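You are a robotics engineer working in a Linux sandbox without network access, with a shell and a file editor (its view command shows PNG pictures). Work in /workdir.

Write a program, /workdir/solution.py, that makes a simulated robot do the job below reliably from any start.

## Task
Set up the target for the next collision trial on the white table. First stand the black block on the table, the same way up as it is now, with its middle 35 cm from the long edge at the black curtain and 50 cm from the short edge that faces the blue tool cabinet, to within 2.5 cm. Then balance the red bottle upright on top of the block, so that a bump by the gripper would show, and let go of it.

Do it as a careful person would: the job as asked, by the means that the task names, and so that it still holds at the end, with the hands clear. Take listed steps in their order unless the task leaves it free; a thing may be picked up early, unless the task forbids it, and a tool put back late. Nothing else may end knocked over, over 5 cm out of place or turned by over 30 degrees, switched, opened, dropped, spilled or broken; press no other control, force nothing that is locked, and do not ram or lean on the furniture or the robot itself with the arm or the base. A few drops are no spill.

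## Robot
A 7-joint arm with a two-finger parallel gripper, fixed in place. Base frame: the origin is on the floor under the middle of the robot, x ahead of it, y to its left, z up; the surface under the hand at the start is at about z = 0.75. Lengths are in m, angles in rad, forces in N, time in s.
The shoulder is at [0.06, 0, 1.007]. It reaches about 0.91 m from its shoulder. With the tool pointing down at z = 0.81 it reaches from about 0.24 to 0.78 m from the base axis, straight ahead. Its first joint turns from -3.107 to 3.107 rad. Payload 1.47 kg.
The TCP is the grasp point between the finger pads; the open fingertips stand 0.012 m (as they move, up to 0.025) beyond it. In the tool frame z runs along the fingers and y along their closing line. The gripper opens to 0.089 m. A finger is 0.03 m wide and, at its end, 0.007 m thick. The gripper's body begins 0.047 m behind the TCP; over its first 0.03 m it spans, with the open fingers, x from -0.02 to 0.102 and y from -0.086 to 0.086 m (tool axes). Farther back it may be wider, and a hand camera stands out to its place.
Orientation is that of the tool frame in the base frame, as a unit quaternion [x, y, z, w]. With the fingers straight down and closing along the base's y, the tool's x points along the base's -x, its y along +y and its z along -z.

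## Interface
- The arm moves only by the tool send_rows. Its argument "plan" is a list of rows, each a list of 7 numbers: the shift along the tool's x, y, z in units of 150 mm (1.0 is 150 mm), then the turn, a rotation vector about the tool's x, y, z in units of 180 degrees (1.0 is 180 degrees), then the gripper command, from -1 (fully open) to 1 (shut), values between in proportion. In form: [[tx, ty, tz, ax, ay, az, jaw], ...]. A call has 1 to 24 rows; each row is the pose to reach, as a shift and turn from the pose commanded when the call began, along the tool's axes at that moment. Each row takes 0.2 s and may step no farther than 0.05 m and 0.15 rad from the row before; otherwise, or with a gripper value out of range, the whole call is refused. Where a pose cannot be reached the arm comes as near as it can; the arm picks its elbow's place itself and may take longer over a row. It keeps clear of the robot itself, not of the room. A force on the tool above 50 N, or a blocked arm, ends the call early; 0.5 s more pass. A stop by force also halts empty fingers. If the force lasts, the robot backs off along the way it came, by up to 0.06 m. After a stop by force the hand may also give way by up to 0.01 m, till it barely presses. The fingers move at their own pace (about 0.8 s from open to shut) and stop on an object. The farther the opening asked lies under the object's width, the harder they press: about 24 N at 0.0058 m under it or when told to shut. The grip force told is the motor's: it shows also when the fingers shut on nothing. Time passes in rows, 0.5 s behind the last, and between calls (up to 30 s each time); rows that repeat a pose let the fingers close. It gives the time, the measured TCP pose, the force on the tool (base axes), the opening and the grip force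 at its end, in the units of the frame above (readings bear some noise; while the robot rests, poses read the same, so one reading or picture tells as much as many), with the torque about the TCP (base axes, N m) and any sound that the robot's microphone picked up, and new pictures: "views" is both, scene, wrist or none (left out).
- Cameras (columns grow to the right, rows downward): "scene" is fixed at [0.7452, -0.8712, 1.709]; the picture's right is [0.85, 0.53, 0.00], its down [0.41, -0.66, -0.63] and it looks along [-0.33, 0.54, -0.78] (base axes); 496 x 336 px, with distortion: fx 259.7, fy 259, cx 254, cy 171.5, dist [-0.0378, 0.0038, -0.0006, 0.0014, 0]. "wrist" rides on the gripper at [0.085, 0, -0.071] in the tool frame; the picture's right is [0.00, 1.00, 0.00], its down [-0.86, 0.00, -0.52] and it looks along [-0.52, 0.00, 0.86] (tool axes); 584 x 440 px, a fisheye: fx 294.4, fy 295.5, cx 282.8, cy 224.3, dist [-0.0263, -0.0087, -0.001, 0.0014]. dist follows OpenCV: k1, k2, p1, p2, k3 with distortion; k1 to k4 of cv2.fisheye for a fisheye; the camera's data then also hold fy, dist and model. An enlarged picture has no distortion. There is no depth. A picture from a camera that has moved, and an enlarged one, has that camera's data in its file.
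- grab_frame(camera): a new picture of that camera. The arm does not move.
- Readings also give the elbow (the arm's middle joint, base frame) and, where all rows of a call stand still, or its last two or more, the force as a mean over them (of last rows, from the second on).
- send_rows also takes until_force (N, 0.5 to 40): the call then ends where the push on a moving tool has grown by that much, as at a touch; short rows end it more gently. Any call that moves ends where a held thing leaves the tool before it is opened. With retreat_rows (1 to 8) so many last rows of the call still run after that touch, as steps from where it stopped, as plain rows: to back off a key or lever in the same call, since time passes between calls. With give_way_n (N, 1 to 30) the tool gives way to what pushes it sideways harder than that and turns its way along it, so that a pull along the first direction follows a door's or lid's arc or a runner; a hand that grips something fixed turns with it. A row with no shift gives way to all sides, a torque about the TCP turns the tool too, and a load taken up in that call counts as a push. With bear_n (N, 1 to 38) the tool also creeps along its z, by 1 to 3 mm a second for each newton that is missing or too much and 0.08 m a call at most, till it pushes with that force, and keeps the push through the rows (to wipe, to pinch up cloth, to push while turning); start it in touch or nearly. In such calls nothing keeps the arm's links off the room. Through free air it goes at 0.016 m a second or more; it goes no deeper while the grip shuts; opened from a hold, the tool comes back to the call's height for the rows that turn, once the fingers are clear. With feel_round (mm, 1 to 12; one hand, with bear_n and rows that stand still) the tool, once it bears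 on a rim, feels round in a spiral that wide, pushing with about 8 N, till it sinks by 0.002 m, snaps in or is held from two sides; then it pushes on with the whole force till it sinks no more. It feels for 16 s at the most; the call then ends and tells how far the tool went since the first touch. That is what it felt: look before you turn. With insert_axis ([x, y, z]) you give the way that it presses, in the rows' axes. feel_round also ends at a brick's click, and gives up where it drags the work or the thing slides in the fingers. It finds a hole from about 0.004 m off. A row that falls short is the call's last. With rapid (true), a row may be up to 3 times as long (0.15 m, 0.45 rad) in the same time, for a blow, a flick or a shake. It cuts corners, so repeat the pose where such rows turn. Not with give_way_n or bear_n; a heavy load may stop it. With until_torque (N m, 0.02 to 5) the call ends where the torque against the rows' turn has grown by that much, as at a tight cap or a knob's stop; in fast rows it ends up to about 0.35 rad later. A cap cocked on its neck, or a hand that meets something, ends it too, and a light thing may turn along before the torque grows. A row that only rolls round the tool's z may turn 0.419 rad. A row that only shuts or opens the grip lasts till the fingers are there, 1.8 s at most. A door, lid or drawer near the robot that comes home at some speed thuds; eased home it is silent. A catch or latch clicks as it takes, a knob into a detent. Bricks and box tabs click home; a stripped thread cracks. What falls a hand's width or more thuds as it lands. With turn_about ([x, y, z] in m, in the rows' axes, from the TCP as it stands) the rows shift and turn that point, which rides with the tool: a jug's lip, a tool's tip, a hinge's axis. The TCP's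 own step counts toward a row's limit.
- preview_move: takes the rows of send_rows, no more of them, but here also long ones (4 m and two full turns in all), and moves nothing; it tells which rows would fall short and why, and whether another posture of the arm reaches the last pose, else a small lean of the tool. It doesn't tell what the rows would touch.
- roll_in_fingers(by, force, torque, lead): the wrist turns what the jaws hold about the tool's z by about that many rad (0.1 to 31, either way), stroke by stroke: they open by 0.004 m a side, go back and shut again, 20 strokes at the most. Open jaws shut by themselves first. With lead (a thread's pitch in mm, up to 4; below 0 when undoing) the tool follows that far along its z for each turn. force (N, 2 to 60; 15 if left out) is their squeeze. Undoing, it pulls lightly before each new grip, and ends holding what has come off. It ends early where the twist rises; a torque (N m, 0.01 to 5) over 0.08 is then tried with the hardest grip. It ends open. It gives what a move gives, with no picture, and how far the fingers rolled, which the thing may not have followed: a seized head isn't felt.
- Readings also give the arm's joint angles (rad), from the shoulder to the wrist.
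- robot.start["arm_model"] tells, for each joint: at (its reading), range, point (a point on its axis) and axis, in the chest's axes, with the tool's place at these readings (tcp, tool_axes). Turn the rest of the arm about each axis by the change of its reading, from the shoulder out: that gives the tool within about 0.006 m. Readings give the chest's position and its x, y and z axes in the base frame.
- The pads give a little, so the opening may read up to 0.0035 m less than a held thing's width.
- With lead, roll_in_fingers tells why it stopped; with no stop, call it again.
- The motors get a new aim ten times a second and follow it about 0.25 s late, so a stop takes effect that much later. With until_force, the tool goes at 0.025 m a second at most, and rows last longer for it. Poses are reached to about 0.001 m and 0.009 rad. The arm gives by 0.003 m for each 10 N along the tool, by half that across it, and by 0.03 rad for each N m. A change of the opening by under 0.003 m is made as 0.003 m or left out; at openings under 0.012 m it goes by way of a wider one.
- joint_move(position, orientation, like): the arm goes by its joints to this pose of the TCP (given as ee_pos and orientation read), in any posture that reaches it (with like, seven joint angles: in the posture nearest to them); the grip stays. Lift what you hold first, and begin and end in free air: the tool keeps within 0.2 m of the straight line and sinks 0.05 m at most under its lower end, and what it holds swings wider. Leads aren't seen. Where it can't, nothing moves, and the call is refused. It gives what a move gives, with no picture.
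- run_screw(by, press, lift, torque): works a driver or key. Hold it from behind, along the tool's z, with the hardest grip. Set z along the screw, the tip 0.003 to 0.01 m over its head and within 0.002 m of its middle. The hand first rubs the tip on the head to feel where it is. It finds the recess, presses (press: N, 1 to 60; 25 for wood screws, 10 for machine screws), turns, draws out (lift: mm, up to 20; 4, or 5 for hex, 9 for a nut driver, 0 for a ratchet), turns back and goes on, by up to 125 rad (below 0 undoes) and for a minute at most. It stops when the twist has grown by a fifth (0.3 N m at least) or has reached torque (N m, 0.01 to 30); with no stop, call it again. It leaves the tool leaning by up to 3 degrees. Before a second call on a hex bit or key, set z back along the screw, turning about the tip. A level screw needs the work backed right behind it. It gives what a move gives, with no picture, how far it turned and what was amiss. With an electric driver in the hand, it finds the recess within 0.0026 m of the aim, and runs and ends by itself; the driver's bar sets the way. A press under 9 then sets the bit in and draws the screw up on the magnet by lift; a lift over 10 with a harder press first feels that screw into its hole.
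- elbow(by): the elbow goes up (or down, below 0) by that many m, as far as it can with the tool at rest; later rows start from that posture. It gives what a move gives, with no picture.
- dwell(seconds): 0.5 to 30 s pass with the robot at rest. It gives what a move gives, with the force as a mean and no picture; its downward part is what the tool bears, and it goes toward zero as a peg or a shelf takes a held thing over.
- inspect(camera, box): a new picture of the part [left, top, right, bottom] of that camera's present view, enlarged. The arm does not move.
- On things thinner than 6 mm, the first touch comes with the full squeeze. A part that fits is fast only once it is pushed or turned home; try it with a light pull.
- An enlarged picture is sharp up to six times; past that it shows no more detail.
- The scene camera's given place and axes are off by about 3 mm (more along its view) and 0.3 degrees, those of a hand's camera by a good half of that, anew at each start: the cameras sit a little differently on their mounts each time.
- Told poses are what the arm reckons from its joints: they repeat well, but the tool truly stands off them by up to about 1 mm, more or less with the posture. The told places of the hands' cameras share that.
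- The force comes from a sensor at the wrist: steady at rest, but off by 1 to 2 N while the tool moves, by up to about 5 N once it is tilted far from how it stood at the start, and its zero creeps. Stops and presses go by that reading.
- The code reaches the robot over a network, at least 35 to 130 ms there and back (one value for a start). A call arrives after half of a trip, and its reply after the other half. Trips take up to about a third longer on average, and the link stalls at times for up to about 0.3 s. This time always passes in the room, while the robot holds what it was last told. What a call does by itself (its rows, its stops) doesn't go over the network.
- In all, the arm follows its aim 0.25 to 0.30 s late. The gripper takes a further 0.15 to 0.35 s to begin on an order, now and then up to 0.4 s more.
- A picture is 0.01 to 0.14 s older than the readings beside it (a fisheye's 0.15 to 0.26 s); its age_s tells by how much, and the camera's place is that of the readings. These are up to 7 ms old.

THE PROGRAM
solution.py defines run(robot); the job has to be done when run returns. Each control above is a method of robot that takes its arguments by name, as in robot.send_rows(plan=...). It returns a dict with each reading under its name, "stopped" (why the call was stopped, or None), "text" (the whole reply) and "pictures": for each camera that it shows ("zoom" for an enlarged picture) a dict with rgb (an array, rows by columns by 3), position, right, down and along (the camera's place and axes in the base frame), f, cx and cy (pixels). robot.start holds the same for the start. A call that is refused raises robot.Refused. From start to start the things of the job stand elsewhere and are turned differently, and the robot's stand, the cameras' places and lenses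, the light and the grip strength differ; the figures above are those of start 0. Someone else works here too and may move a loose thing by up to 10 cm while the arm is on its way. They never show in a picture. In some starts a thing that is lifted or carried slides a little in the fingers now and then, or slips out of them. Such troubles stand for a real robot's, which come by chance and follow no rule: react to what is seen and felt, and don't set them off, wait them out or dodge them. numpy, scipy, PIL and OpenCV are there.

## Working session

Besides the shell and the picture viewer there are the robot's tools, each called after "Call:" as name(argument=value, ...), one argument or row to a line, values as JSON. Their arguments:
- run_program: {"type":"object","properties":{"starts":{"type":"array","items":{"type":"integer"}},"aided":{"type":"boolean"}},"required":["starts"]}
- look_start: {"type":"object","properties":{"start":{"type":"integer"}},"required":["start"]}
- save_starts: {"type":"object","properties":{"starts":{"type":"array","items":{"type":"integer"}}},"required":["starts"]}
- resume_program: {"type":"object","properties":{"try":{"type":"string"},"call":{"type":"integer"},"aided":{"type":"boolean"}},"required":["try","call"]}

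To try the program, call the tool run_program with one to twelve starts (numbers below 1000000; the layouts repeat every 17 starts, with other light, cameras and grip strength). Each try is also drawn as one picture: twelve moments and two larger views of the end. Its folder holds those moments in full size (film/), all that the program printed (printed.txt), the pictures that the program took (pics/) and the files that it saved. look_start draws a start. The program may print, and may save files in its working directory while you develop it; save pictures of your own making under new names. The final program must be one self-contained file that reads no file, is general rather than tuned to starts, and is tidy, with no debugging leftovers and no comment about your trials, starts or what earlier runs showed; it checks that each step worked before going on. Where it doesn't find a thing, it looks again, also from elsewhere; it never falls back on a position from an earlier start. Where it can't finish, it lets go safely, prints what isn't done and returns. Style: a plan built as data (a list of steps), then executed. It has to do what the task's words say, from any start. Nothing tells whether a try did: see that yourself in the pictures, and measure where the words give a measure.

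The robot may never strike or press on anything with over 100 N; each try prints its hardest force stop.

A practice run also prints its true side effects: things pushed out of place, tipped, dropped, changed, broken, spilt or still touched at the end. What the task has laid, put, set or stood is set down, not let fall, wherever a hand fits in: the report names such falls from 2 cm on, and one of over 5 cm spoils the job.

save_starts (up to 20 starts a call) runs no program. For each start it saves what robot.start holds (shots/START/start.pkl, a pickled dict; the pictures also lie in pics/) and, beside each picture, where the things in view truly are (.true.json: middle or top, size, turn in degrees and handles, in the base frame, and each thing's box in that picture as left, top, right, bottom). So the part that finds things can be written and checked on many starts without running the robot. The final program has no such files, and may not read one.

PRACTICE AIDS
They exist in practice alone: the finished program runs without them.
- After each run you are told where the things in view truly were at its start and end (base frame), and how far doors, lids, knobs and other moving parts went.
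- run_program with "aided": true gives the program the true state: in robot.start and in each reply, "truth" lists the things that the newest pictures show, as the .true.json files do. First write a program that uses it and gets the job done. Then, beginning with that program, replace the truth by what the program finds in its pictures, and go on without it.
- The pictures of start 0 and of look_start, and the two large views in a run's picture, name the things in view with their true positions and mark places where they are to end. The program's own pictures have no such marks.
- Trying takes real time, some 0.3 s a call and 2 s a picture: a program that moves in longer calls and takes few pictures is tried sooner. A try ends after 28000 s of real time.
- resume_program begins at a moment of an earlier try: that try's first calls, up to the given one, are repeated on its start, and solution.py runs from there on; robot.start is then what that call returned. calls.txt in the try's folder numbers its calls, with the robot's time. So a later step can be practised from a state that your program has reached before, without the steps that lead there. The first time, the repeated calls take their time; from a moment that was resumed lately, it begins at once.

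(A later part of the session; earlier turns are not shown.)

```bash
cd /workdir; ls; cat build.sh; wc -l src/*.py; cat src/a_head.py src/b_see.py
```

```text
__pycache__
build.sh
dev.py
devtail.py
lay.py
m.png
m_scene.png
m_wrist.png
mont.py
pics
runs
shots
solution.py
src
start0
t_blk.py
t_find.py
t_shape.py
t_table.py
#!/bin/bash
cd /workdir; cat src/*.py > solution.py; for f in "$@"; do cat $f >> solution.py; done; python3 -m py_compile solution.py && wc -l solution.py
  167 src/a_head.py
   97 src/b_see.py
  122 src/c_table.py
  166 src/d_find.py
  149 src/e_plan.py
   79 src/f_arm.py
  438 src/g_job.py
 1218 total
"""Stand the black block at its mark on the white table and balance the red bottle on it.

The table, the block, the bottle and the cardboard obstacle are found by fitting their outlines
to the pictures. The job is a list of steps; each step looks, acts and checks its own result.
"""
import itertools
from dataclasses import dataclass
from functools import cached_property, lru_cache

import cv2
import numpy as np
from scipy.optimize import minimize
from scipy.spatial.transform import Rotation

# The task.
FROM_CURTAIN_EDGE = 0.35
FROM_CABINET_EDGE = 0.50
TOLERANCE = 0.025

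# The things. The bottle's outline is given as (height, radius) pairs.
TABLE_Z = 0.75
BLOCK_SIZE = np.array([0.104, 0.051, 0.076])
BOTTLE_OUTLINE = np.array([(0.0, 0.027), (0.005, 0.031), (0.025, 0.0332), (0.076, 0.0314), (0.139, 0.0335),
                           (0.172, 0.025), (0.205, 0.0147), (0.217, 0.0166), (0.238, 0.0168)])
BOTTLE_HEIGHT = BOTTLE_OUTLINE[-1, 0]
BOTTLE_RADIUS = BOTTLE_OUTLINE[:, 1].max()
CAP_WIDTH = 2 * BOTTLE_OUTLINE[-1, 1]

# The robot.
SHOULDER = np.array([0.06, 0.0, 1.007])
WRIST_BEHIND, WRIST_ASIDE = 0.247, 0.076
MAX_STRETCH = 0.64
FULL_OPENING = 0.089
TRAVEL_Z = 1.15
CARRY_CLEARANCE = 0.035
UP = np.array([0.0, 0.0, 1.0])


class Trouble(Exception):
    """A step did not work out; the message says what was seen or felt."""


# ---------------------------------------------------------------------------- geometry

def unit(vector):
    return vector / np.linalg.norm(vector, axis=-1, keepdims=True)


def wrap(angle, period=2 * np.pi):
    return (angle + period / 2) % period - period / 2


def level(heading):
    """The horizontal unit vector with this heading."""
    return np.array([np.cos(heading), np.sin(heading), 0.0])


def heading_of(vector):
    return float(np.arctan2(vector[1], vector[0]))


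def turn(axis, angle):
    return Rotation.from_rotvec(np.asarray(axis, float) * angle).as_matrix()


def at_height(point, z):
    return np.array([point[0], point[1], z])


def flat_distance(a, b):
    return float(np.linalg.norm((a - b)[:2]))


@dataclass(frozen=True)
class Frame:
    """A rigid placement: an origin and a matrix whose columns are the axes."""
    origin: np.ndarray
    axes: np.ndarray

    def place(self, points):
        return points @ self.axes.T + self.origin

    def local(self, points):
        return (points - self.origin) @ self.axes

    def inverse(self):
        return Frame(-self.origin @ self.axes, self.axes.T)

    def __matmul__(self, other):
        return Frame(self.place(other.origin), self.axes @ other.axes)

    def shifted(self, shift):
        return Frame(self.origin + shift, self.axes)

    @property
    def tilt(self):
        return float(np.arccos(np.clip(self.axes[2, 2], -1, 1)))


def box_corners(low, high):
    return np.array(list(itertools.product(*zip(low, high))), float)


def box_skin(low, high, spacing=0.02):
    """Points spread over the faces of a box."""
    ticks = [np.linspace(a, b, 1 + int(np.ceil((b - a) / spacing))) for a, b in zip(low, high)]
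    points = np.array(list(itertools.product(*ticks)))
    return points[(np.isclose(points, low) | np.isclose(points, high)).any(axis=1)]


def box_distance(points, low, high):
    beyond = np.maximum(np.asarray(low) - points, points - np.asarray(high))
    return np.linalg.norm(np.maximum(beyond, 0), axis=-1) + np.minimum(beyond.max(axis=-1), 0)


class Boxes:
    """A shape made of boxes, each given by its lowest and its highest corner."""

    def __init__(self, *boxes, chamfer=0.0):
        self.boxes = boxes
        insets = chamfer * (1 - np.eye(3)) + chamfer / 5
        self.parts = [np.vstack([box_corners(low + inset, high - inset) for inset in insets]) for low, high in boxes]
        self.skin = np.vstack([box_skin(*box) for box in boxes])

    def distance(self, points):
        return np.min([box_distance(points, *box) for box in self.boxes], axis=0)


class Turned:
    """A shape that is round about its z axis."""

    def __init__(self, outline):
        self.outline = outline
        angles = np.linspace(0, 2 * np.pi, 20, endpoint=False)
        rings = [np.c_[r * np.cos(angles), r * np.sin(angles), np.full(20, z)] for z, r in outline]
        self.parts = [np.vstack(pair) for pair in zip(rings, rings[1:])]
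        self.skin = np.vstack([(lower + upper)[::2] / 2 for lower, upper in zip(rings, rings[1:])]
                              + [ring[::2] for ring in rings])

    def distance(self, points):
        heights, radii = self.outline.T
        z = points[..., 2]
        radial = np.hypot(points[..., 0], points[..., 1]) - np.interp(z, heights, radii)
        axial = np.maximum(heights[0] - z, z - heights[-1])
        outside = np.hypot(np.maximum(radial, 0), np.maximum(axial, 0))
        return outside + np.minimum(np.maximum(radial, axial), 0)


SHAPES = {
    "block": Boxes((-BLOCK_SIZE / 2, BLOCK_SIZE / 2), chamfer=0.003),
    "bottle": Turned(BOTTLE_OUTLINE),
    "obstacle": Boxes(((-0.178, -0.05, 0.0), (0.178, 0.05, 0.072)),
                      ((-0.055, -0.05, 0.0), (0.055, 0.05, 0.2))),
}


def hand_boxes(opening):
    """The fingers, their knuckles and the gripper's body in the tool frame."""
    half = opening / 2
    tip = 0.012 + 0.013 * np.sqrt(max(0.0, 1 - opening / FULL_OPENING))
    finger = [((-0.015, half, tip - 0.02), (0.015, half + 0.009, tip)),
              ((-0.015, half, tip - 0.04), (0.015, half + 0.015, tip - 0.02)),
              ((-0.018, half, tip - 0.053), (0.018, half + 0.028, tip - 0.04)),
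              ((-0.02, half - 0.01, -0.077), (0.02, half + 0.042, tip - 0.053))]
    mirrored = [((low[0], -high[1], low[2]), (high[0], -low[1], high[2])) for low, high in finger]
    return finger + mirrored + [((-0.025, -0.05, -0.077), (0.025, 0.05, -0.047))]


# ---------------------------------------------------------------------------- pictures

class View:
    """One picture with its camera; for the wrist camera also the tool's frame and opening."""

    def __init__(self, picture, tool=None, opening=None):
        self.rgb = np.asarray(picture["rgb"], np.float32)
        self.origin = np.asarray(picture["position"], float)
        self.axes = np.array([picture["right"], picture["down"], picture["along"]], float).T
        self.focal = np.array([picture["f"], picture.get("fy", picture["f"])], float)
        self.centre = np.array([picture["cx"], picture["cy"]], float)
        self.fisheye = picture.get("model") == "fisheye"
        self.dist = np.asarray(picture.get("dist", np.zeros(5)), float)
        self.tool, self.opening = tool, opening

    def _distort(self, xy):
        x, y = xy[..., 0], xy[..., 1]
        s = x * x + y * y
        if self.fisheye:
            return xy * (1 + s * np.polyval(self.dist[::-1], s))[..., None]
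        k1, k2, p1, p2, k3 = self.dist
        slant = np.stack([2 * p1 * x * y + p2 * (s + 2 * x * x), p1 * (s + 2 * y * y) + 2 * p2 * x * y], -1)
        return xy * (1 + s * (k1 + s * (k2 + s * k3)))[..., None] + slant

    def project(self, points):
        """Pixels of points in the base frame; points far outside the field come out at -1000."""
        local = (points - self.origin) @ self.axes
        radial = np.maximum(np.hypot(local[..., 0], local[..., 1]), 1e-9)
        angle = np.arctan2(radial, local[..., 2])
        capped = np.minimum(angle, 1.2)
        xy = local[..., :2] * ((capped if self.fisheye else np.tan(capped)) / radial)[..., None]
        return np.where((angle < 1.2)[..., None], self._distort(xy) * self.focal + self.centre, -1000.0)

    def rays(self, pixels):
        target = (np.asarray(pixels, float) - self.centre) / self.focal
        xy = target.copy()
        for _ in range(5):
            xy += target - self._distort(xy)
        radial = np.maximum(np.linalg.norm(xy, axis=-1, keepdims=True), 1e-9)
        angle = radial if self.fisheye else np.arctan(radial)
        return np.concatenate([xy / radial * np.sin(angle), np.cos(angle)], -1) @ self.axes.T

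    def on_plane(self, rays, z):
        """Where rays meet the level plane at height z; rays that miss it end far away."""
        return self.origin + rays * ((self.origin[2] - z) / np.maximum(-rays[..., 2:], 1e-3))

    @cached_property
    def all_rays(self):
        rows, columns = self.rgb.shape[:2]
        return self.rays(np.dstack(np.meshgrid(np.arange(columns), np.arange(rows))))

    @cached_property
    def usable(self):
        """Pixels that lie inside the lens circle and are not covered by the hand."""
        lit = cv2.blur(self.rgb.max(axis=2), (3, 3)) > 8
        if self.tool is None:
            return np.ones_like(lit)
        rim = self.all_rays @ self.axes[:, 2] < np.cos(0.9)
        covered = (rim & ~lit).astype(np.uint8)
        for box in hand_boxes(self.opening):
            corners = self.tool.place(box_corners(*box))
            blend = np.linspace(0, 1, 4)[:, None, None, None]
            pixels = self.project(corners[:, None] * blend + corners * (1 - blend)).reshape(-1, 2)
            pixels = pixels[pixels[:, 0] > -999]
            if len(pixels) > 2:
                cv2.fillConvexPoly(covered, cv2.convexHull(pixels.astype(np.int32)), 1)
        covered[(self.all_rays @ self.tool.axes)[..., 0] < -0.86] = 1
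        return cv2.dilate(covered, np.ones((9, 9), np.uint8)) == 0

    @cached_property
    def colour(self):
        """The picture scaled so that the lit table is (1, 1, 1)."""
        smooth = cv2.GaussianBlur(self.rgb, (0, 0), 0.6)
        darkest = smooth.min(axis=2)
        top = np.percentile(darkest[self.usable], 95)
        return smooth / np.median(smooth[self.usable & (darkest > 0.8 * top)], axis=0)

    @cached_property
    def brightness(self):
        return self.colour.mean(axis=2)

    @cached_property
    def redness(self):
        red, green, blue = np.moveaxis(self.colour, 2, 0)
        return (red - green - 1.5 * np.maximum(green - blue, 0)) / (red + green + 0.1)

    @cached_property
    def brownness(self):
        red, green, blue = np.moveaxis(cv2.GaussianBlur(self.colour, (0, 0), 0.8), 2, 0)
        return np.minimum(red - blue, 2.5 * (green - blue)) / (red + blue + 0.08)

    @cached_property
    def blueness(self):
        red, green, blue = np.moveaxis(cv2.GaussianBlur(self.colour, (0, 0), 0.8), 2, 0)
        return (blue - red) / (red + blue + 0.1)
```

```bash
cd /workdir; cat src/c_table.py src/d_find.py
```

```text
# ---------------------------------------------------------------------------- the table

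@dataclass(frozen=True)
class Table:
    """A rectangle: side k has the outward normal at heading yaw + k * 90 degrees."""
    yaw: float
    offsets: np.ndarray
    support: np.ndarray

    def normal(self, side):
        return level(self.yaw + side * np.pi / 2)

    def beyond(self, points):
        """How far the points lie outside each of the four sides."""
        return points @ np.array([self.normal(side) for side in range(4)]).T - self.offsets

    def margin(self, points):
        return -self.beyond(points).max(axis=-1)

    def length(self, side):
        return self.offsets[(side + 1) % 4] + self.offsets[(side + 3) % 4]


def table_region(view):
    """The largest white area of the picture."""
    white = (view.brightness > 0.68) & (view.brownness < 0.1) & (view.redness < 0.15) & view.usable
    white = cv2.morphologyEx(white.astype(np.uint8), cv2.MORPH_OPEN, np.ones((3, 3), np.uint8))
    count, labels, stats, _ = cv2.connectedComponentsWithStats(white, connectivity=4)
    if count < 2:
        return np.zeros(white.shape, bool)
    return labels == 1 + np.argmax(stats[1:, cv2.CC_STAT_AREA])


def table_rim(view):
    """Rows of (x, y, heading of the outward normal, weight) where the white ends against grey or black."""
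    contours, _ = cv2.findContours(table_region(view).astype(np.uint8), cv2.RETR_EXTERNAL, cv2.CHAIN_APPROX_NONE)
    if not contours or len(contours[0]) < 50:
        return np.zeros((0, 4))
    pixels = contours[0][:, 0].astype(float)
    along = unit(np.roll(pixels, -6, axis=0) - np.roll(pixels, 6, axis=0) + 1e-6)
    outward = np.c_[-along[:, 1], along[:, 0]]
    rows, columns = view.brightness.shape
    probe = np.rint(pixels + 5 * outward).astype(int)
    keep = (probe >= 0).all(axis=1) & (probe < (columns, rows)).all(axis=1)
    u, v = np.clip(probe, 0, (columns - 1, rows - 1)).T
    keep &= view.usable[v, u] & (view.brownness[v, u] < 0.15) & (view.redness[v, u] < 0.15)
    inner_u, inner_v = np.clip(np.rint(pixels - 3 * outward).astype(int), 0, (columns - 1, rows - 1)).T
    keep &= view.brightness[v, u] < np.minimum(0.62, view.brightness[inner_v, inner_u] - 0.25)
    points, ahead, outside = (view.on_plane(view.rays(p), TABLE_Z)
                              for p in (pixels + 0.5 * outward, pixels + 0.5 * outward + along, pixels + 1.5 * outward))
    normals = np.cross(unit(ahead - points), UP)
    grain = np.sum((outside - points) * normals, axis=1)
    normals *= np.sign(grain)[:, None]
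    weight = np.linalg.norm(ahead - points, axis=1) * np.minimum(1.0, (0.002 / (np.abs(grain) + 1e-6)) ** 2)
    keep &= np.linalg.norm(points - view.origin, axis=1) < 2.2
    return np.c_[points[:, :2], np.arctan2(normals[:, 1], normals[:, 0]), weight][keep]


def fit_table(views):
    """The rectangle that the table's rim in these views agrees on."""
    rims = [table_rim(view) for view in views]
    for rim, view in zip(rims, views):
        if view.tool is None:
            rim[:, 3] *= 0.2
    x, y, facing, weight = np.vstack(rims).T
    if len(x) < 100:
        raise Trouble("the table's edges are not to be seen")
    bins = np.arange(-2.0, 2.0, 0.005)
    white = np.vstack([view.on_plane(view.all_rays[table_region(view)][::200], TABLE_Z)
                       for view in views if view.tool is not None])

    def side_votes(yaw):
        for side in range(4):
            heading = yaw + side * np.pi / 2
            offset = x * np.cos(heading) + y * np.sin(heading)
            outermost = offset > np.percentile(white @ level(heading), 90)
            aligned = outermost & (np.abs(wrap(facing - heading)) < 0.25)
            votes = np.convolve(np.histogram(offset[aligned], bins, weights=weight[aligned])[0], [1, 2, 2, 1], "same")
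            yield votes.max(), aligned & (np.abs(offset - bins[np.argmax(votes)]) < 0.015)

    yaw = max(np.radians(np.arange(-45, 45, 0.5)), key=lambda a: sum(votes for votes, _ in side_votes(a)))
    members = [member for _, member in side_votes(yaw)]
    centres = [np.average(np.c_[x, y][m], axis=0, weights=weight[m]) if m.any() else np.zeros(2) for m in members]
    moment = spread = 1e-12
    for side, (member, centre) in enumerate(zip(members, centres)):
        heading = yaw + side * np.pi / 2
        across, along = ((np.c_[x, y][member] - centre) @ turn(UP, heading)[:2, :2]).T
        moment += np.sum(weight[member] * across * along)
        spread += np.sum(weight[member] * along * along)
    yaw -= moment / spread
    offsets = np.array([centre @ level(yaw + side * np.pi / 2)[:2] for side, centre in enumerate(centres)])
    support = np.array([weight[member].sum() for member in members])

    # A side whose edge is not seen lies at least as far out as the white reaches.
    for side in np.flatnonzero(support < 0.003):
        offsets[side] = np.percentile(white @ level(yaw + side * np.pi / 2), 99)
    return Table(yaw, offsets, support)


def seen_beyond(views, table, side, select):
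    """The largest solid angle that the selected pixels fill beyond this side of the table in any view."""
    amounts = []
    for view in views:
        beyond = table.beyond(view.on_plane(view.all_rays, TABLE_Z))
        there = (beyond.argmax(axis=-1) == side) & (beyond[..., side] > 0.05) & view.usable
        amounts.append(np.count_nonzero(there & select(view)) / view.focal.prod())
    return max(amounts)


def name_edges(views, table):
    """The long side at the black curtain and the short side that faces the blue cabinet."""
    long_side = 0 if table.length(0) > table.length(1) else 1
    black = {side: seen_beyond(views, table, side, lambda view: view.brightness < 0.22)
             for side in (long_side, long_side + 2)}
    blue = {side: seen_beyond(views, table, side, lambda view: view.blueness > 0.22)
            for side in (1 - long_side, 3 - long_side)}
    for amounts, landmark in ((black, "black curtain"), (blue, "blue cabinet")):
        if max(amounts.values()) < 1.5 * min(amounts.values()) + 0.005:
            raise Trouble(f"the pictures do not show on which side the {landmark} stands")
    return max(black, key=black.get), max(blue, key=blue.get)


# ---------------------------------------------------------------------------- finding things

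def evidence_for(name, view, table):
    """Per pixel: +1 where it looks like the thing, -1 where it cannot be it, 0 where it does not tell."""
    red = np.clip((view.redness - 0.2) / 0.1, -1, 1)
    brown = np.clip((view.brownness - 0.16) / 0.06, -1, 1)
    if name == "bottle":
        evidence = np.where(brown > 0, np.maximum(red, -0.5), red)
    elif name == "obstacle":
        brown = cv2.morphologyEx(brown, cv2.MORPH_CLOSE, np.ones((5, 5), np.uint8))
        evidence = np.where((red > 0) | ((brown < 0) & (view.brightness < 0.1)), 0, brown)
    else:
        dark = np.clip((0.4 - view.brightness) / 0.1, -1, 1)
        coloured = cv2.dilate(((red > 0) | (brown > 0)).astype(np.uint8), np.ones((3, 3), np.uint8)) > 0
        off_table = table.margin(view.on_plane(view.all_rays, TABLE_Z)) < 0.008
        evidence = np.where(off_table, np.minimum(dark, 0), dark)
        evidence = np.where(coloured, -0.2, evidence)
    return (evidence * view.usable).astype(np.float32)


class Patch:
    """The evidence round a point, as a pinhole camera aimed at that point would see it."""

    def __init__(self, view, evidence, centre, radius):
        ahead = unit(centre - view.origin)
        right = unit(np.cross(view.axes[:, 1], ahead))
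        self.camera = Frame(view.origin, np.c_[right, np.cross(ahead, right), ahead])
        half = np.tan(np.arcsin(min(radius / np.linalg.norm(centre - view.origin), 0.85)))
        self.size = int(np.clip(4 * half * view.focal[0], 100, 340))
        self.focal = self.size / 2 / half
        grid = (np.arange(self.size) - (self.size - 1) / 2) / self.focal
        rays = np.dstack([*np.meshgrid(grid, grid), np.ones((self.size, self.size))])
        pixels = view.project(self.camera.place(rays)).astype(np.float32)
        self.evidence = cv2.remap(evidence, pixels, None, cv2.INTER_LINEAR, borderValue=0)
        self.weight = min(1.0, view.focal[0] / self.focal) ** 2

    def outline(self, shape, frame):
        mask = np.zeros((self.size, self.size), np.uint8)
        relative = self.camera.inverse() @ frame
        for part in shape.parts:
            local = relative.place(part)
            pixels = local[:, :2] / np.maximum(local[:, 2:], 0.01) * self.focal + (self.size - 1) / 2
            cv2.fillConvexPoly(mask, cv2.convexHull(np.rint(16 * pixels).astype(np.int32)), 1, shift=4)
        return mask

    def score(self, shape, frame):
        mask = self.outline(shape, frame)
        return self.weight * cv2.mean(self.evidence, mask)[0] * cv2.countNonZero(mask)

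    def tally(self, shape, frame):
        """Evidence for and against inside the outline and left over just outside it, as shares of its area."""
        mask = self.outline(shape, frame)
        area = cv2.countNonZero(mask)
        width = 2 * int(0.1 * np.sqrt(area)) + 3
        ring = cv2.dilate(mask, np.ones((width, width), np.uint8)) > mask
        inside, outside = self.evidence[mask > 0], self.evidence[ring]
        return np.array([inside.clip(0).sum(), (-inside).clip(0).sum(), outside.clip(0).sum()]) / max(area, 1)


@dataclass(frozen=True)
class Sighting:
    """A fitted frame, how well its outline agrees with the pictures, and how much of it they show."""
    frame: Frame
    match: float
    seen: float

    @property
    def merit(self):
        return self.match + 0.1 * self.seen - 0.03 * (self.frame.tilt > 0.5)


def judge(name, patches, frame):
    tallies = np.array([patch.tally(SHAPES[name], frame) for patch in patches])
    return Sighting(frame, float(tallies[:, 0].sum() / (tallies.sum() + 1e-9)), float(tallies[:, 0].max()))


def middle_of(name, frame):
    return frame.place(UP * BOTTLE_HEIGHT / 2) if name == "bottle" else frame.origin


def fit_outline(name, patches, start, shifts, turns, pivot, step):
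    """Shift a thing along the given directions and turn it about the given axes till its outline fits."""
    shape = SHAPES[name]
    shifts, turns = np.reshape(shifts, (-1, 3)), np.reshape(turns, (-1, 3))

    def moved(amounts):
        rotation = Rotation.from_rotvec(amounts[len(shifts):] @ turns / 0.08).as_matrix()
        return Frame(pivot + rotation @ (start.origin - pivot) + amounts[:len(shifts)] @ shifts, rotation @ start.axes)

    def cost(amounts):
        frame = moved(amounts)
        return -sum(patch.score(shape, frame) for patch in patches)

    amounts = np.zeros(len(shifts) + len(turns))
    for size in (step, -step / 3):
        simplex = np.vstack([amounts, amounts + size * np.eye(len(amounts))])
        amounts = minimize(cost, amounts, method="Nelder-Mead",
                           options={"initial_simplex": simplex, "xatol": 2e-4, "fatol": np.inf, "maxfev": 250}).x
    return judge(name, patches, moved(amounts))


def patches_round(name, views, table, frame):
    radius = {"block": 0.11, "bottle": 0.16, "obstacle": 0.26}[name]
    return [Patch(view, evidence_for(name, view, table), middle_of(name, frame), radius) for view in views]


def refit(name, views, table, frame):
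    """Fit a thing that rests near this frame: it may have slid and turned, but not tipped."""
    turns = [] if name == "bottle" and frame.tilt < 0.5 else [UP]
    return fit_outline(name, patches_round(name, views, table, frame), frame,
                       np.eye(3)[:2], turns, middle_of(name, frame), 0.01)


def refit_held(name, view, table, frame):
    """Fit a thing between the fingers: it may have slid along the pads, or also swung about their closing line."""
    patches = patches_round(name, [view], table, frame)
    slid, swung = (fit_outline(name, patches, frame, view.tool.axes.T, turns, view.tool.origin, 0.005)
                   for turns in ([], [view.tool.axes[:, 1]]))
    return swung if swung.match > slid.match + 0.006 else slid


def stances(name):
    """The ways in which a thing can rest on the table, with its middle over the origin."""
    if name == "block":
        length, width, height = BLOCK_SIZE
        return [Frame(UP * (TABLE_Z + height / 2), np.eye(3)),
                Frame(UP * (TABLE_Z + width / 2), turn((1, 0, 0), np.pi / 2)),
                Frame(UP * (TABLE_Z + length / 2), turn((0, 1, 0), np.pi / 2))]
    standing = Frame(UP * TABLE_Z, np.eye(3))
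    lying = Frame(np.array([-BOTTLE_HEIGHT / 2, 0, TABLE_Z + BOTTLE_RADIUS]), turn((0, 1, 0), np.pi / 2))
    return [standing, lying] if name == "bottle" else [standing]


def search(name, views, table):
    """The best fit of a thing anywhere on the table and in any stance, or None."""
    shape = SHAPES[name]
    height, radius = {"block": (0.038, 0.13), "bottle": (0.09, 0.26), "obstacle": (0.07, 0.32)}[name]
    evidence = [evidence_for(name, view, table) for view in views]
    seeds = []
    for view, pixels in zip(views, evidence):
        blobs = cv2.morphologyEx((pixels > 0.3).astype(np.uint8), cv2.MORPH_OPEN, np.ones((3, 3), np.uint8))
        _, _, stats, centroids = cv2.connectedComponentsWithStats(blobs)
        for area, centroid in zip(stats[1:, cv2.CC_STAT_AREA], centroids[1:]):
            point = view.on_plane(view.rays(centroid), TABLE_Z + height)
            area *= (np.linalg.norm(point - view.origin) / view.focal[0]) ** 2
            if area > 0.001 and table.margin(point) > -0.08:
                seeds.append((area, point))
    found, tried = [], []
    for _, seed in sorted(seeds, key=lambda entry: -entry[0]):
        if len(tried) == 4 or any(flat_distance(seed, other) < 0.03 for other in tried):
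            continue
        tried.append(seed)
        patches = [Patch(view, pixels, seed, radius) for view, pixels in zip(views, evidence)]
        for stance in stances(name):
            round_about_z = name == "bottle" and stance.tilt < 0.5
            headings = [0.0] if round_about_z else np.arange(0, 2 * np.pi if name == "bottle" else np.pi, np.pi / 8)
            starts = [Frame(at_height(seed, 0) + (dx, dy, 0), turn(UP, heading)) @ stance
                      for heading in headings for dx, dy in ((0, 0), (0.03, 0), (-0.03, 0), (0, 0.03), (0, -0.03))]
            start = max(starts, key=lambda frame: sum(patch.score(shape, frame) for patch in patches))
            found.append(fit_outline(name, patches, start, np.eye(3)[:2], [] if round_about_z else [UP],
                                     middle_of(name, start), 0.02))
    found = [sighting for sighting in found
             if sighting.seen > 0.2 and table.margin(middle_of(name, sighting.frame)) > 0]
    return max(found, key=lambda sighting: sighting.merit, default=None)
```

```bash
cd /workdir; cat src/e_plan.py src/f_arm.py
```

```text
# ---------------------------------------------------------------------------- reach and clearance

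DOWN = np.diag([1.0, -1.0, -1.0])


def azimuth(point):
    return heading_of(point - SHOULDER)


def tool_frame(position, heading, roll=0.0, pitch=0.0):
    """Fingers down, the camera on the heading's side; a positive pitch swings the fingertips that way."""
    lean = Rotation.from_rotvec([roll, -pitch, 0.0]).as_matrix()
    return Frame(np.asarray(position, float), turn(UP, heading) @ lean @ DOWN)


def pose_numbers(tool):
    """Position, heading, roll and pitch; the heading is wound so that the last joint stays in its range."""
    upright = tool.axes @ DOWN
    _, _, z, w = Rotation.from_matrix(upright).as_quat()
    heading = 2 * np.arctan2(z, w)
    lean = Rotation.from_matrix(turn(UP, -heading) @ upright).as_rotvec()
    outward = azimuth(tool.origin)
    return np.array([*tool.origin, outward + wrap(heading - outward), lean[0], -lean[1]])


def between(first, last, shares):
    a, b = pose_numbers(first), pose_numbers(last)
    return [tool_frame(numbers[:3], *numbers[3:]) for numbers in (a + share * (b - a) for share in shares)]


def span(first, last):
    """The distance and the angle from one tool pose to another."""
    change = pose_numbers(last) - pose_numbers(first)
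    return np.linalg.norm(change[:3]), abs(change[3]) + np.linalg.norm(change[4:])


def backed_off(tool, distance):
    return tool.shifted(-distance * tool.axes[:, 2])


def wrist_of(tool):
    """The wrist's centre: behind the tool and a little to the shoulder's side of its axis."""
    axis = tool.axes[:, 2]
    behind = tool.origin - WRIST_BEHIND * axis
    inward = SHOULDER - behind
    return behind + WRIST_ASIDE * unit(inward - (inward @ axis) * axis + 1e-9)


def strain(tool):
    """Zero for an easy pose, growing toward the arm's limits, infinite past them."""
    stretch = np.linalg.norm(wrist_of(tool) - SHOULDER)
    twist = abs(pose_numbers(tool)[3] - azimuth(tool.origin))
    if not 0.24 < stretch < MAX_STRETCH or twist > 2.5 or flat_distance(tool.origin, SHOULDER) < 0.2:
        return np.inf
    return 10 * max(0.0, stretch - MAX_STRETCH + 0.03) + 0.3 * max(0.0, twist - 1.3)


def within_reach(tool):
    """This pose, drawn toward the robot as far as it takes to reach it with ease."""
    for _ in range(40):
        if np.linalg.norm(wrist_of(tool) - SHOULDER) < MAX_STRETCH - 0.01:
            break
        tool = tool.shifted(-0.01 * level(azimuth(tool.origin)))
    return tool


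@lru_cache(maxsize=None)
def hand_skin(opening):
    """Points on the hand, its camera and the wrist, in the tool frame."""
    behind = [((0.0, -0.03, -0.15), (0.105, 0.03, -0.05)), ((-0.04, -0.055, -0.15), (0.04, 0.055, -0.077)),
              ((-0.05, -0.05, -0.29), (0.05, 0.05, -0.15))]
    return np.vstack([box_skin(*box) for box in hand_boxes(opening)] + [box_skin(*box, 0.04) for box in behind])


def clearance(tool, opening, things, load=None):
    """The gap between the resting things and the hand, the forearm and the load (points in the tool frame)."""
    skin = hand_skin(round(opening, 3))
    points = tool.place(skin if load is None else np.vstack([skin, load]))
    wrist = wrist_of(tool)
    forearm = wrist + np.linspace(0, 0.7, 5)[:, None] * ((wrist + SHOULDER) / 2 + 0.07 * UP - wrist)
    gaps = [0.2]
    for name, frame in things.items():
        gaps.append(SHAPES[name].distance(frame.local(points)).min())
        gaps.append(SHAPES[name].distance(frame.local(forearm)).min() - 0.065)
    return min(gaps)


def above_table(tool, opening):
    return tool.place(hand_skin(round(opening, 3)))[:, 2].min() - TABLE_Z


def crowding(gap, wanted=0.04):
    """A cost that grows as a gap shrinks below the wanted one."""
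    return max(0.0, 1 - gap / wanted) ** 2


def sampled(poses, spacing=0.025):
    """Poses at short intervals along a chain of straight moves, after its first pose."""
    result = []
    for first, last in zip(poses, poses[1:]):
        distance, angle = span(first, last)
        count = int(np.ceil(max(distance / spacing, angle / 0.2, 1)))
        result += between(first, last, np.arange(1, count + 1) / count)
    return result


def cheapest(options, extra_cost):
    """Of (cost, option) pairs, the option with the least total; the extra cost is reckoned only where needed."""
    best, best_cost = None, np.inf
    for cost, option in sorted(options, key=lambda entry: entry[0]):
        if cost >= best_cost:
            break
        cost += extra_cost(option)
        if cost < best_cost:
            best, best_cost = option, cost
    return best


def plan_carry(start, goal, opening, load, things, table):
    """Waypoints that take a load round the other things, over the table's inner part, or else over them."""
    least_gap = min(0.015, clearance(start, opening, things, load) - 0.004,
                    clearance(goal, opening, things, load) - 0.004)

    def trouble_on(route):
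        cost = 0.0
        for tool in sampled([start] + route):
            gap = clearance(tool, opening, things, load)
            if gap < least_gap or np.isinf(strain(tool)):
                return np.inf
            cost += 0.15 * crowding(gap, 0.06) + 0.05 * crowding(table.margin(tool.origin), 0.2)
        return cost

    routes = [(0.0, [goal])]
    height = max(start.origin[2], goal.origin[2])
    middle = (start.origin + goal.origin) / 2
    direct = flat_distance(start.origin, goal.origin)
    for dx, dy in itertools.product(np.arange(-0.36, 0.37, 0.06), repeat=2):
        via = at_height(middle + (dx, dy, 0), height)
        first, second = flat_distance(start.origin, via), flat_distance(via, goal.origin)
        if table.margin(via) > 0.05 and first + second < direct + 0.4:
            for penalty, share in ((0.01, first / (first + second + 1e-9)), (0.05, 0.0), (0.08, 1.0)):
                if share not in (0.0, 1.0) or span(start, goal)[1] > 0.2:
                    axes = between(start, goal, [share])[0].axes
                    routes.append((first + second - direct + penalty, [Frame(via, axes), goal]))
    for rise in (0.08, 0.21):
        routes.append((1.0 + 5 * rise, [start.shifted(rise * UP), goal.shifted(rise * UP), goal]))
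    return cheapest(routes, trouble_on)


# ---------------------------------------------------------------------------- the arm

class Arm:
    """The robot's controls in terms of tool frames."""

    def __init__(self, robot):
        self.robot = robot
        self.state = robot.start
        self.jaw = -1.0

    @property
    def tool(self):
        return Frame(np.array(self.state["ee_pos"], float), Rotation.from_quat(self.state["orientation"]).as_matrix())

    @property
    def opening(self):
        return float(self.state["width"])

    def is_at(self, pose):
        distance, angle = span(self.tool, pose)
        return distance < 0.012 and angle < 0.08

    def _send(self, poses, **options):
        here = self.tool.inverse()
        rows = []
        for pose in poses:
            step = here @ pose
            rows.append([*(step.origin / 0.15).tolist(),
                         *(Rotation.from_matrix(step.axes).as_rotvec() / np.pi).tolist(), self.jaw])
        self.state = self.robot.send_rows(plan=rows, **options)
        return not self.state["stopped"] and self.is_at(poses[-1])

    def move(self, *waypoints, speed=0.2):
        """Go through the waypoints on straight lines, easing in and out of each."""
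        poses = []
        for first, last in zip((self.tool,) + waypoints, waypoints):
            distance, angle = span(first, last)
            rows = max(distance / (0.2 * speed), angle / min(0.12, 0.7 * speed))
            count = int(np.ceil(rows)) + (2 if rows > 1 else 1)
            steps = np.minimum(1.0, 0.35 * np.minimum(np.arange(1, count + 1), np.arange(count, 0, -1)))
            steps += max(0.0, rows - steps.sum()) / (1 - steps).sum() * (1 - steps)
            poses += between(first, last, np.cumsum(steps) / steps.sum())
        poses.append(poses[-1])
        calls = int(np.ceil(len(poses) / 24))
        for indices in np.array_split(np.arange(len(poses)), calls):
            if not self._send([poses[index] for index in indices]):
                raise Trouble(f"the move ended early ({self.state['stopped'] or 'the pose was not reached'})")

    def feel_toward(self, pose, force, step=0.005):
        """Creep toward a pose; tell whether a touch ended the move."""
        count = int(np.clip(np.ceil(span(self.tool, pose)[0] / step), 1, 24))
        self._send(between(self.tool, pose, np.arange(1, count + 1) / count), until_force=force)
        return bool(self.state["stopped"])

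    def swing_to(self, pose):
        """Go through free air, ending with the elbow up and the last joint mid-range."""
        outward = azimuth(wrist_of(pose))
        like = [outward, 0.1, 0.0, 1.5, 0.0, 1.4, outward - float(pose_numbers(pose)[3])]
        try:
            self.state = self.robot.joint_move(position=pose.origin.tolist(), like=like,
                                               orientation=Rotation.from_matrix(pose.axes).as_quat().tolist())
        except self.robot.Refused:
            pass
        self.move(pose)

    def open_to(self, opening):
        self.jaw = float(np.clip(1 - 2 * opening / FULL_OPENING, -1, 1))
        self.state = self.robot.send_rows(plan=[[0, 0, 0, 0, 0, 0, self.jaw]])

    def wait(self, seconds):
        self.state = self.robot.dwell(seconds=seconds)

    def wrist_view(self):
        return View(self.robot.grab_frame(camera="wrist")["pictures"]["wrist"], self.tool, self.opening)

    def scene_view(self):
        return View(self.robot.grab_frame(camera="scene")["pictures"]["scene"])
```

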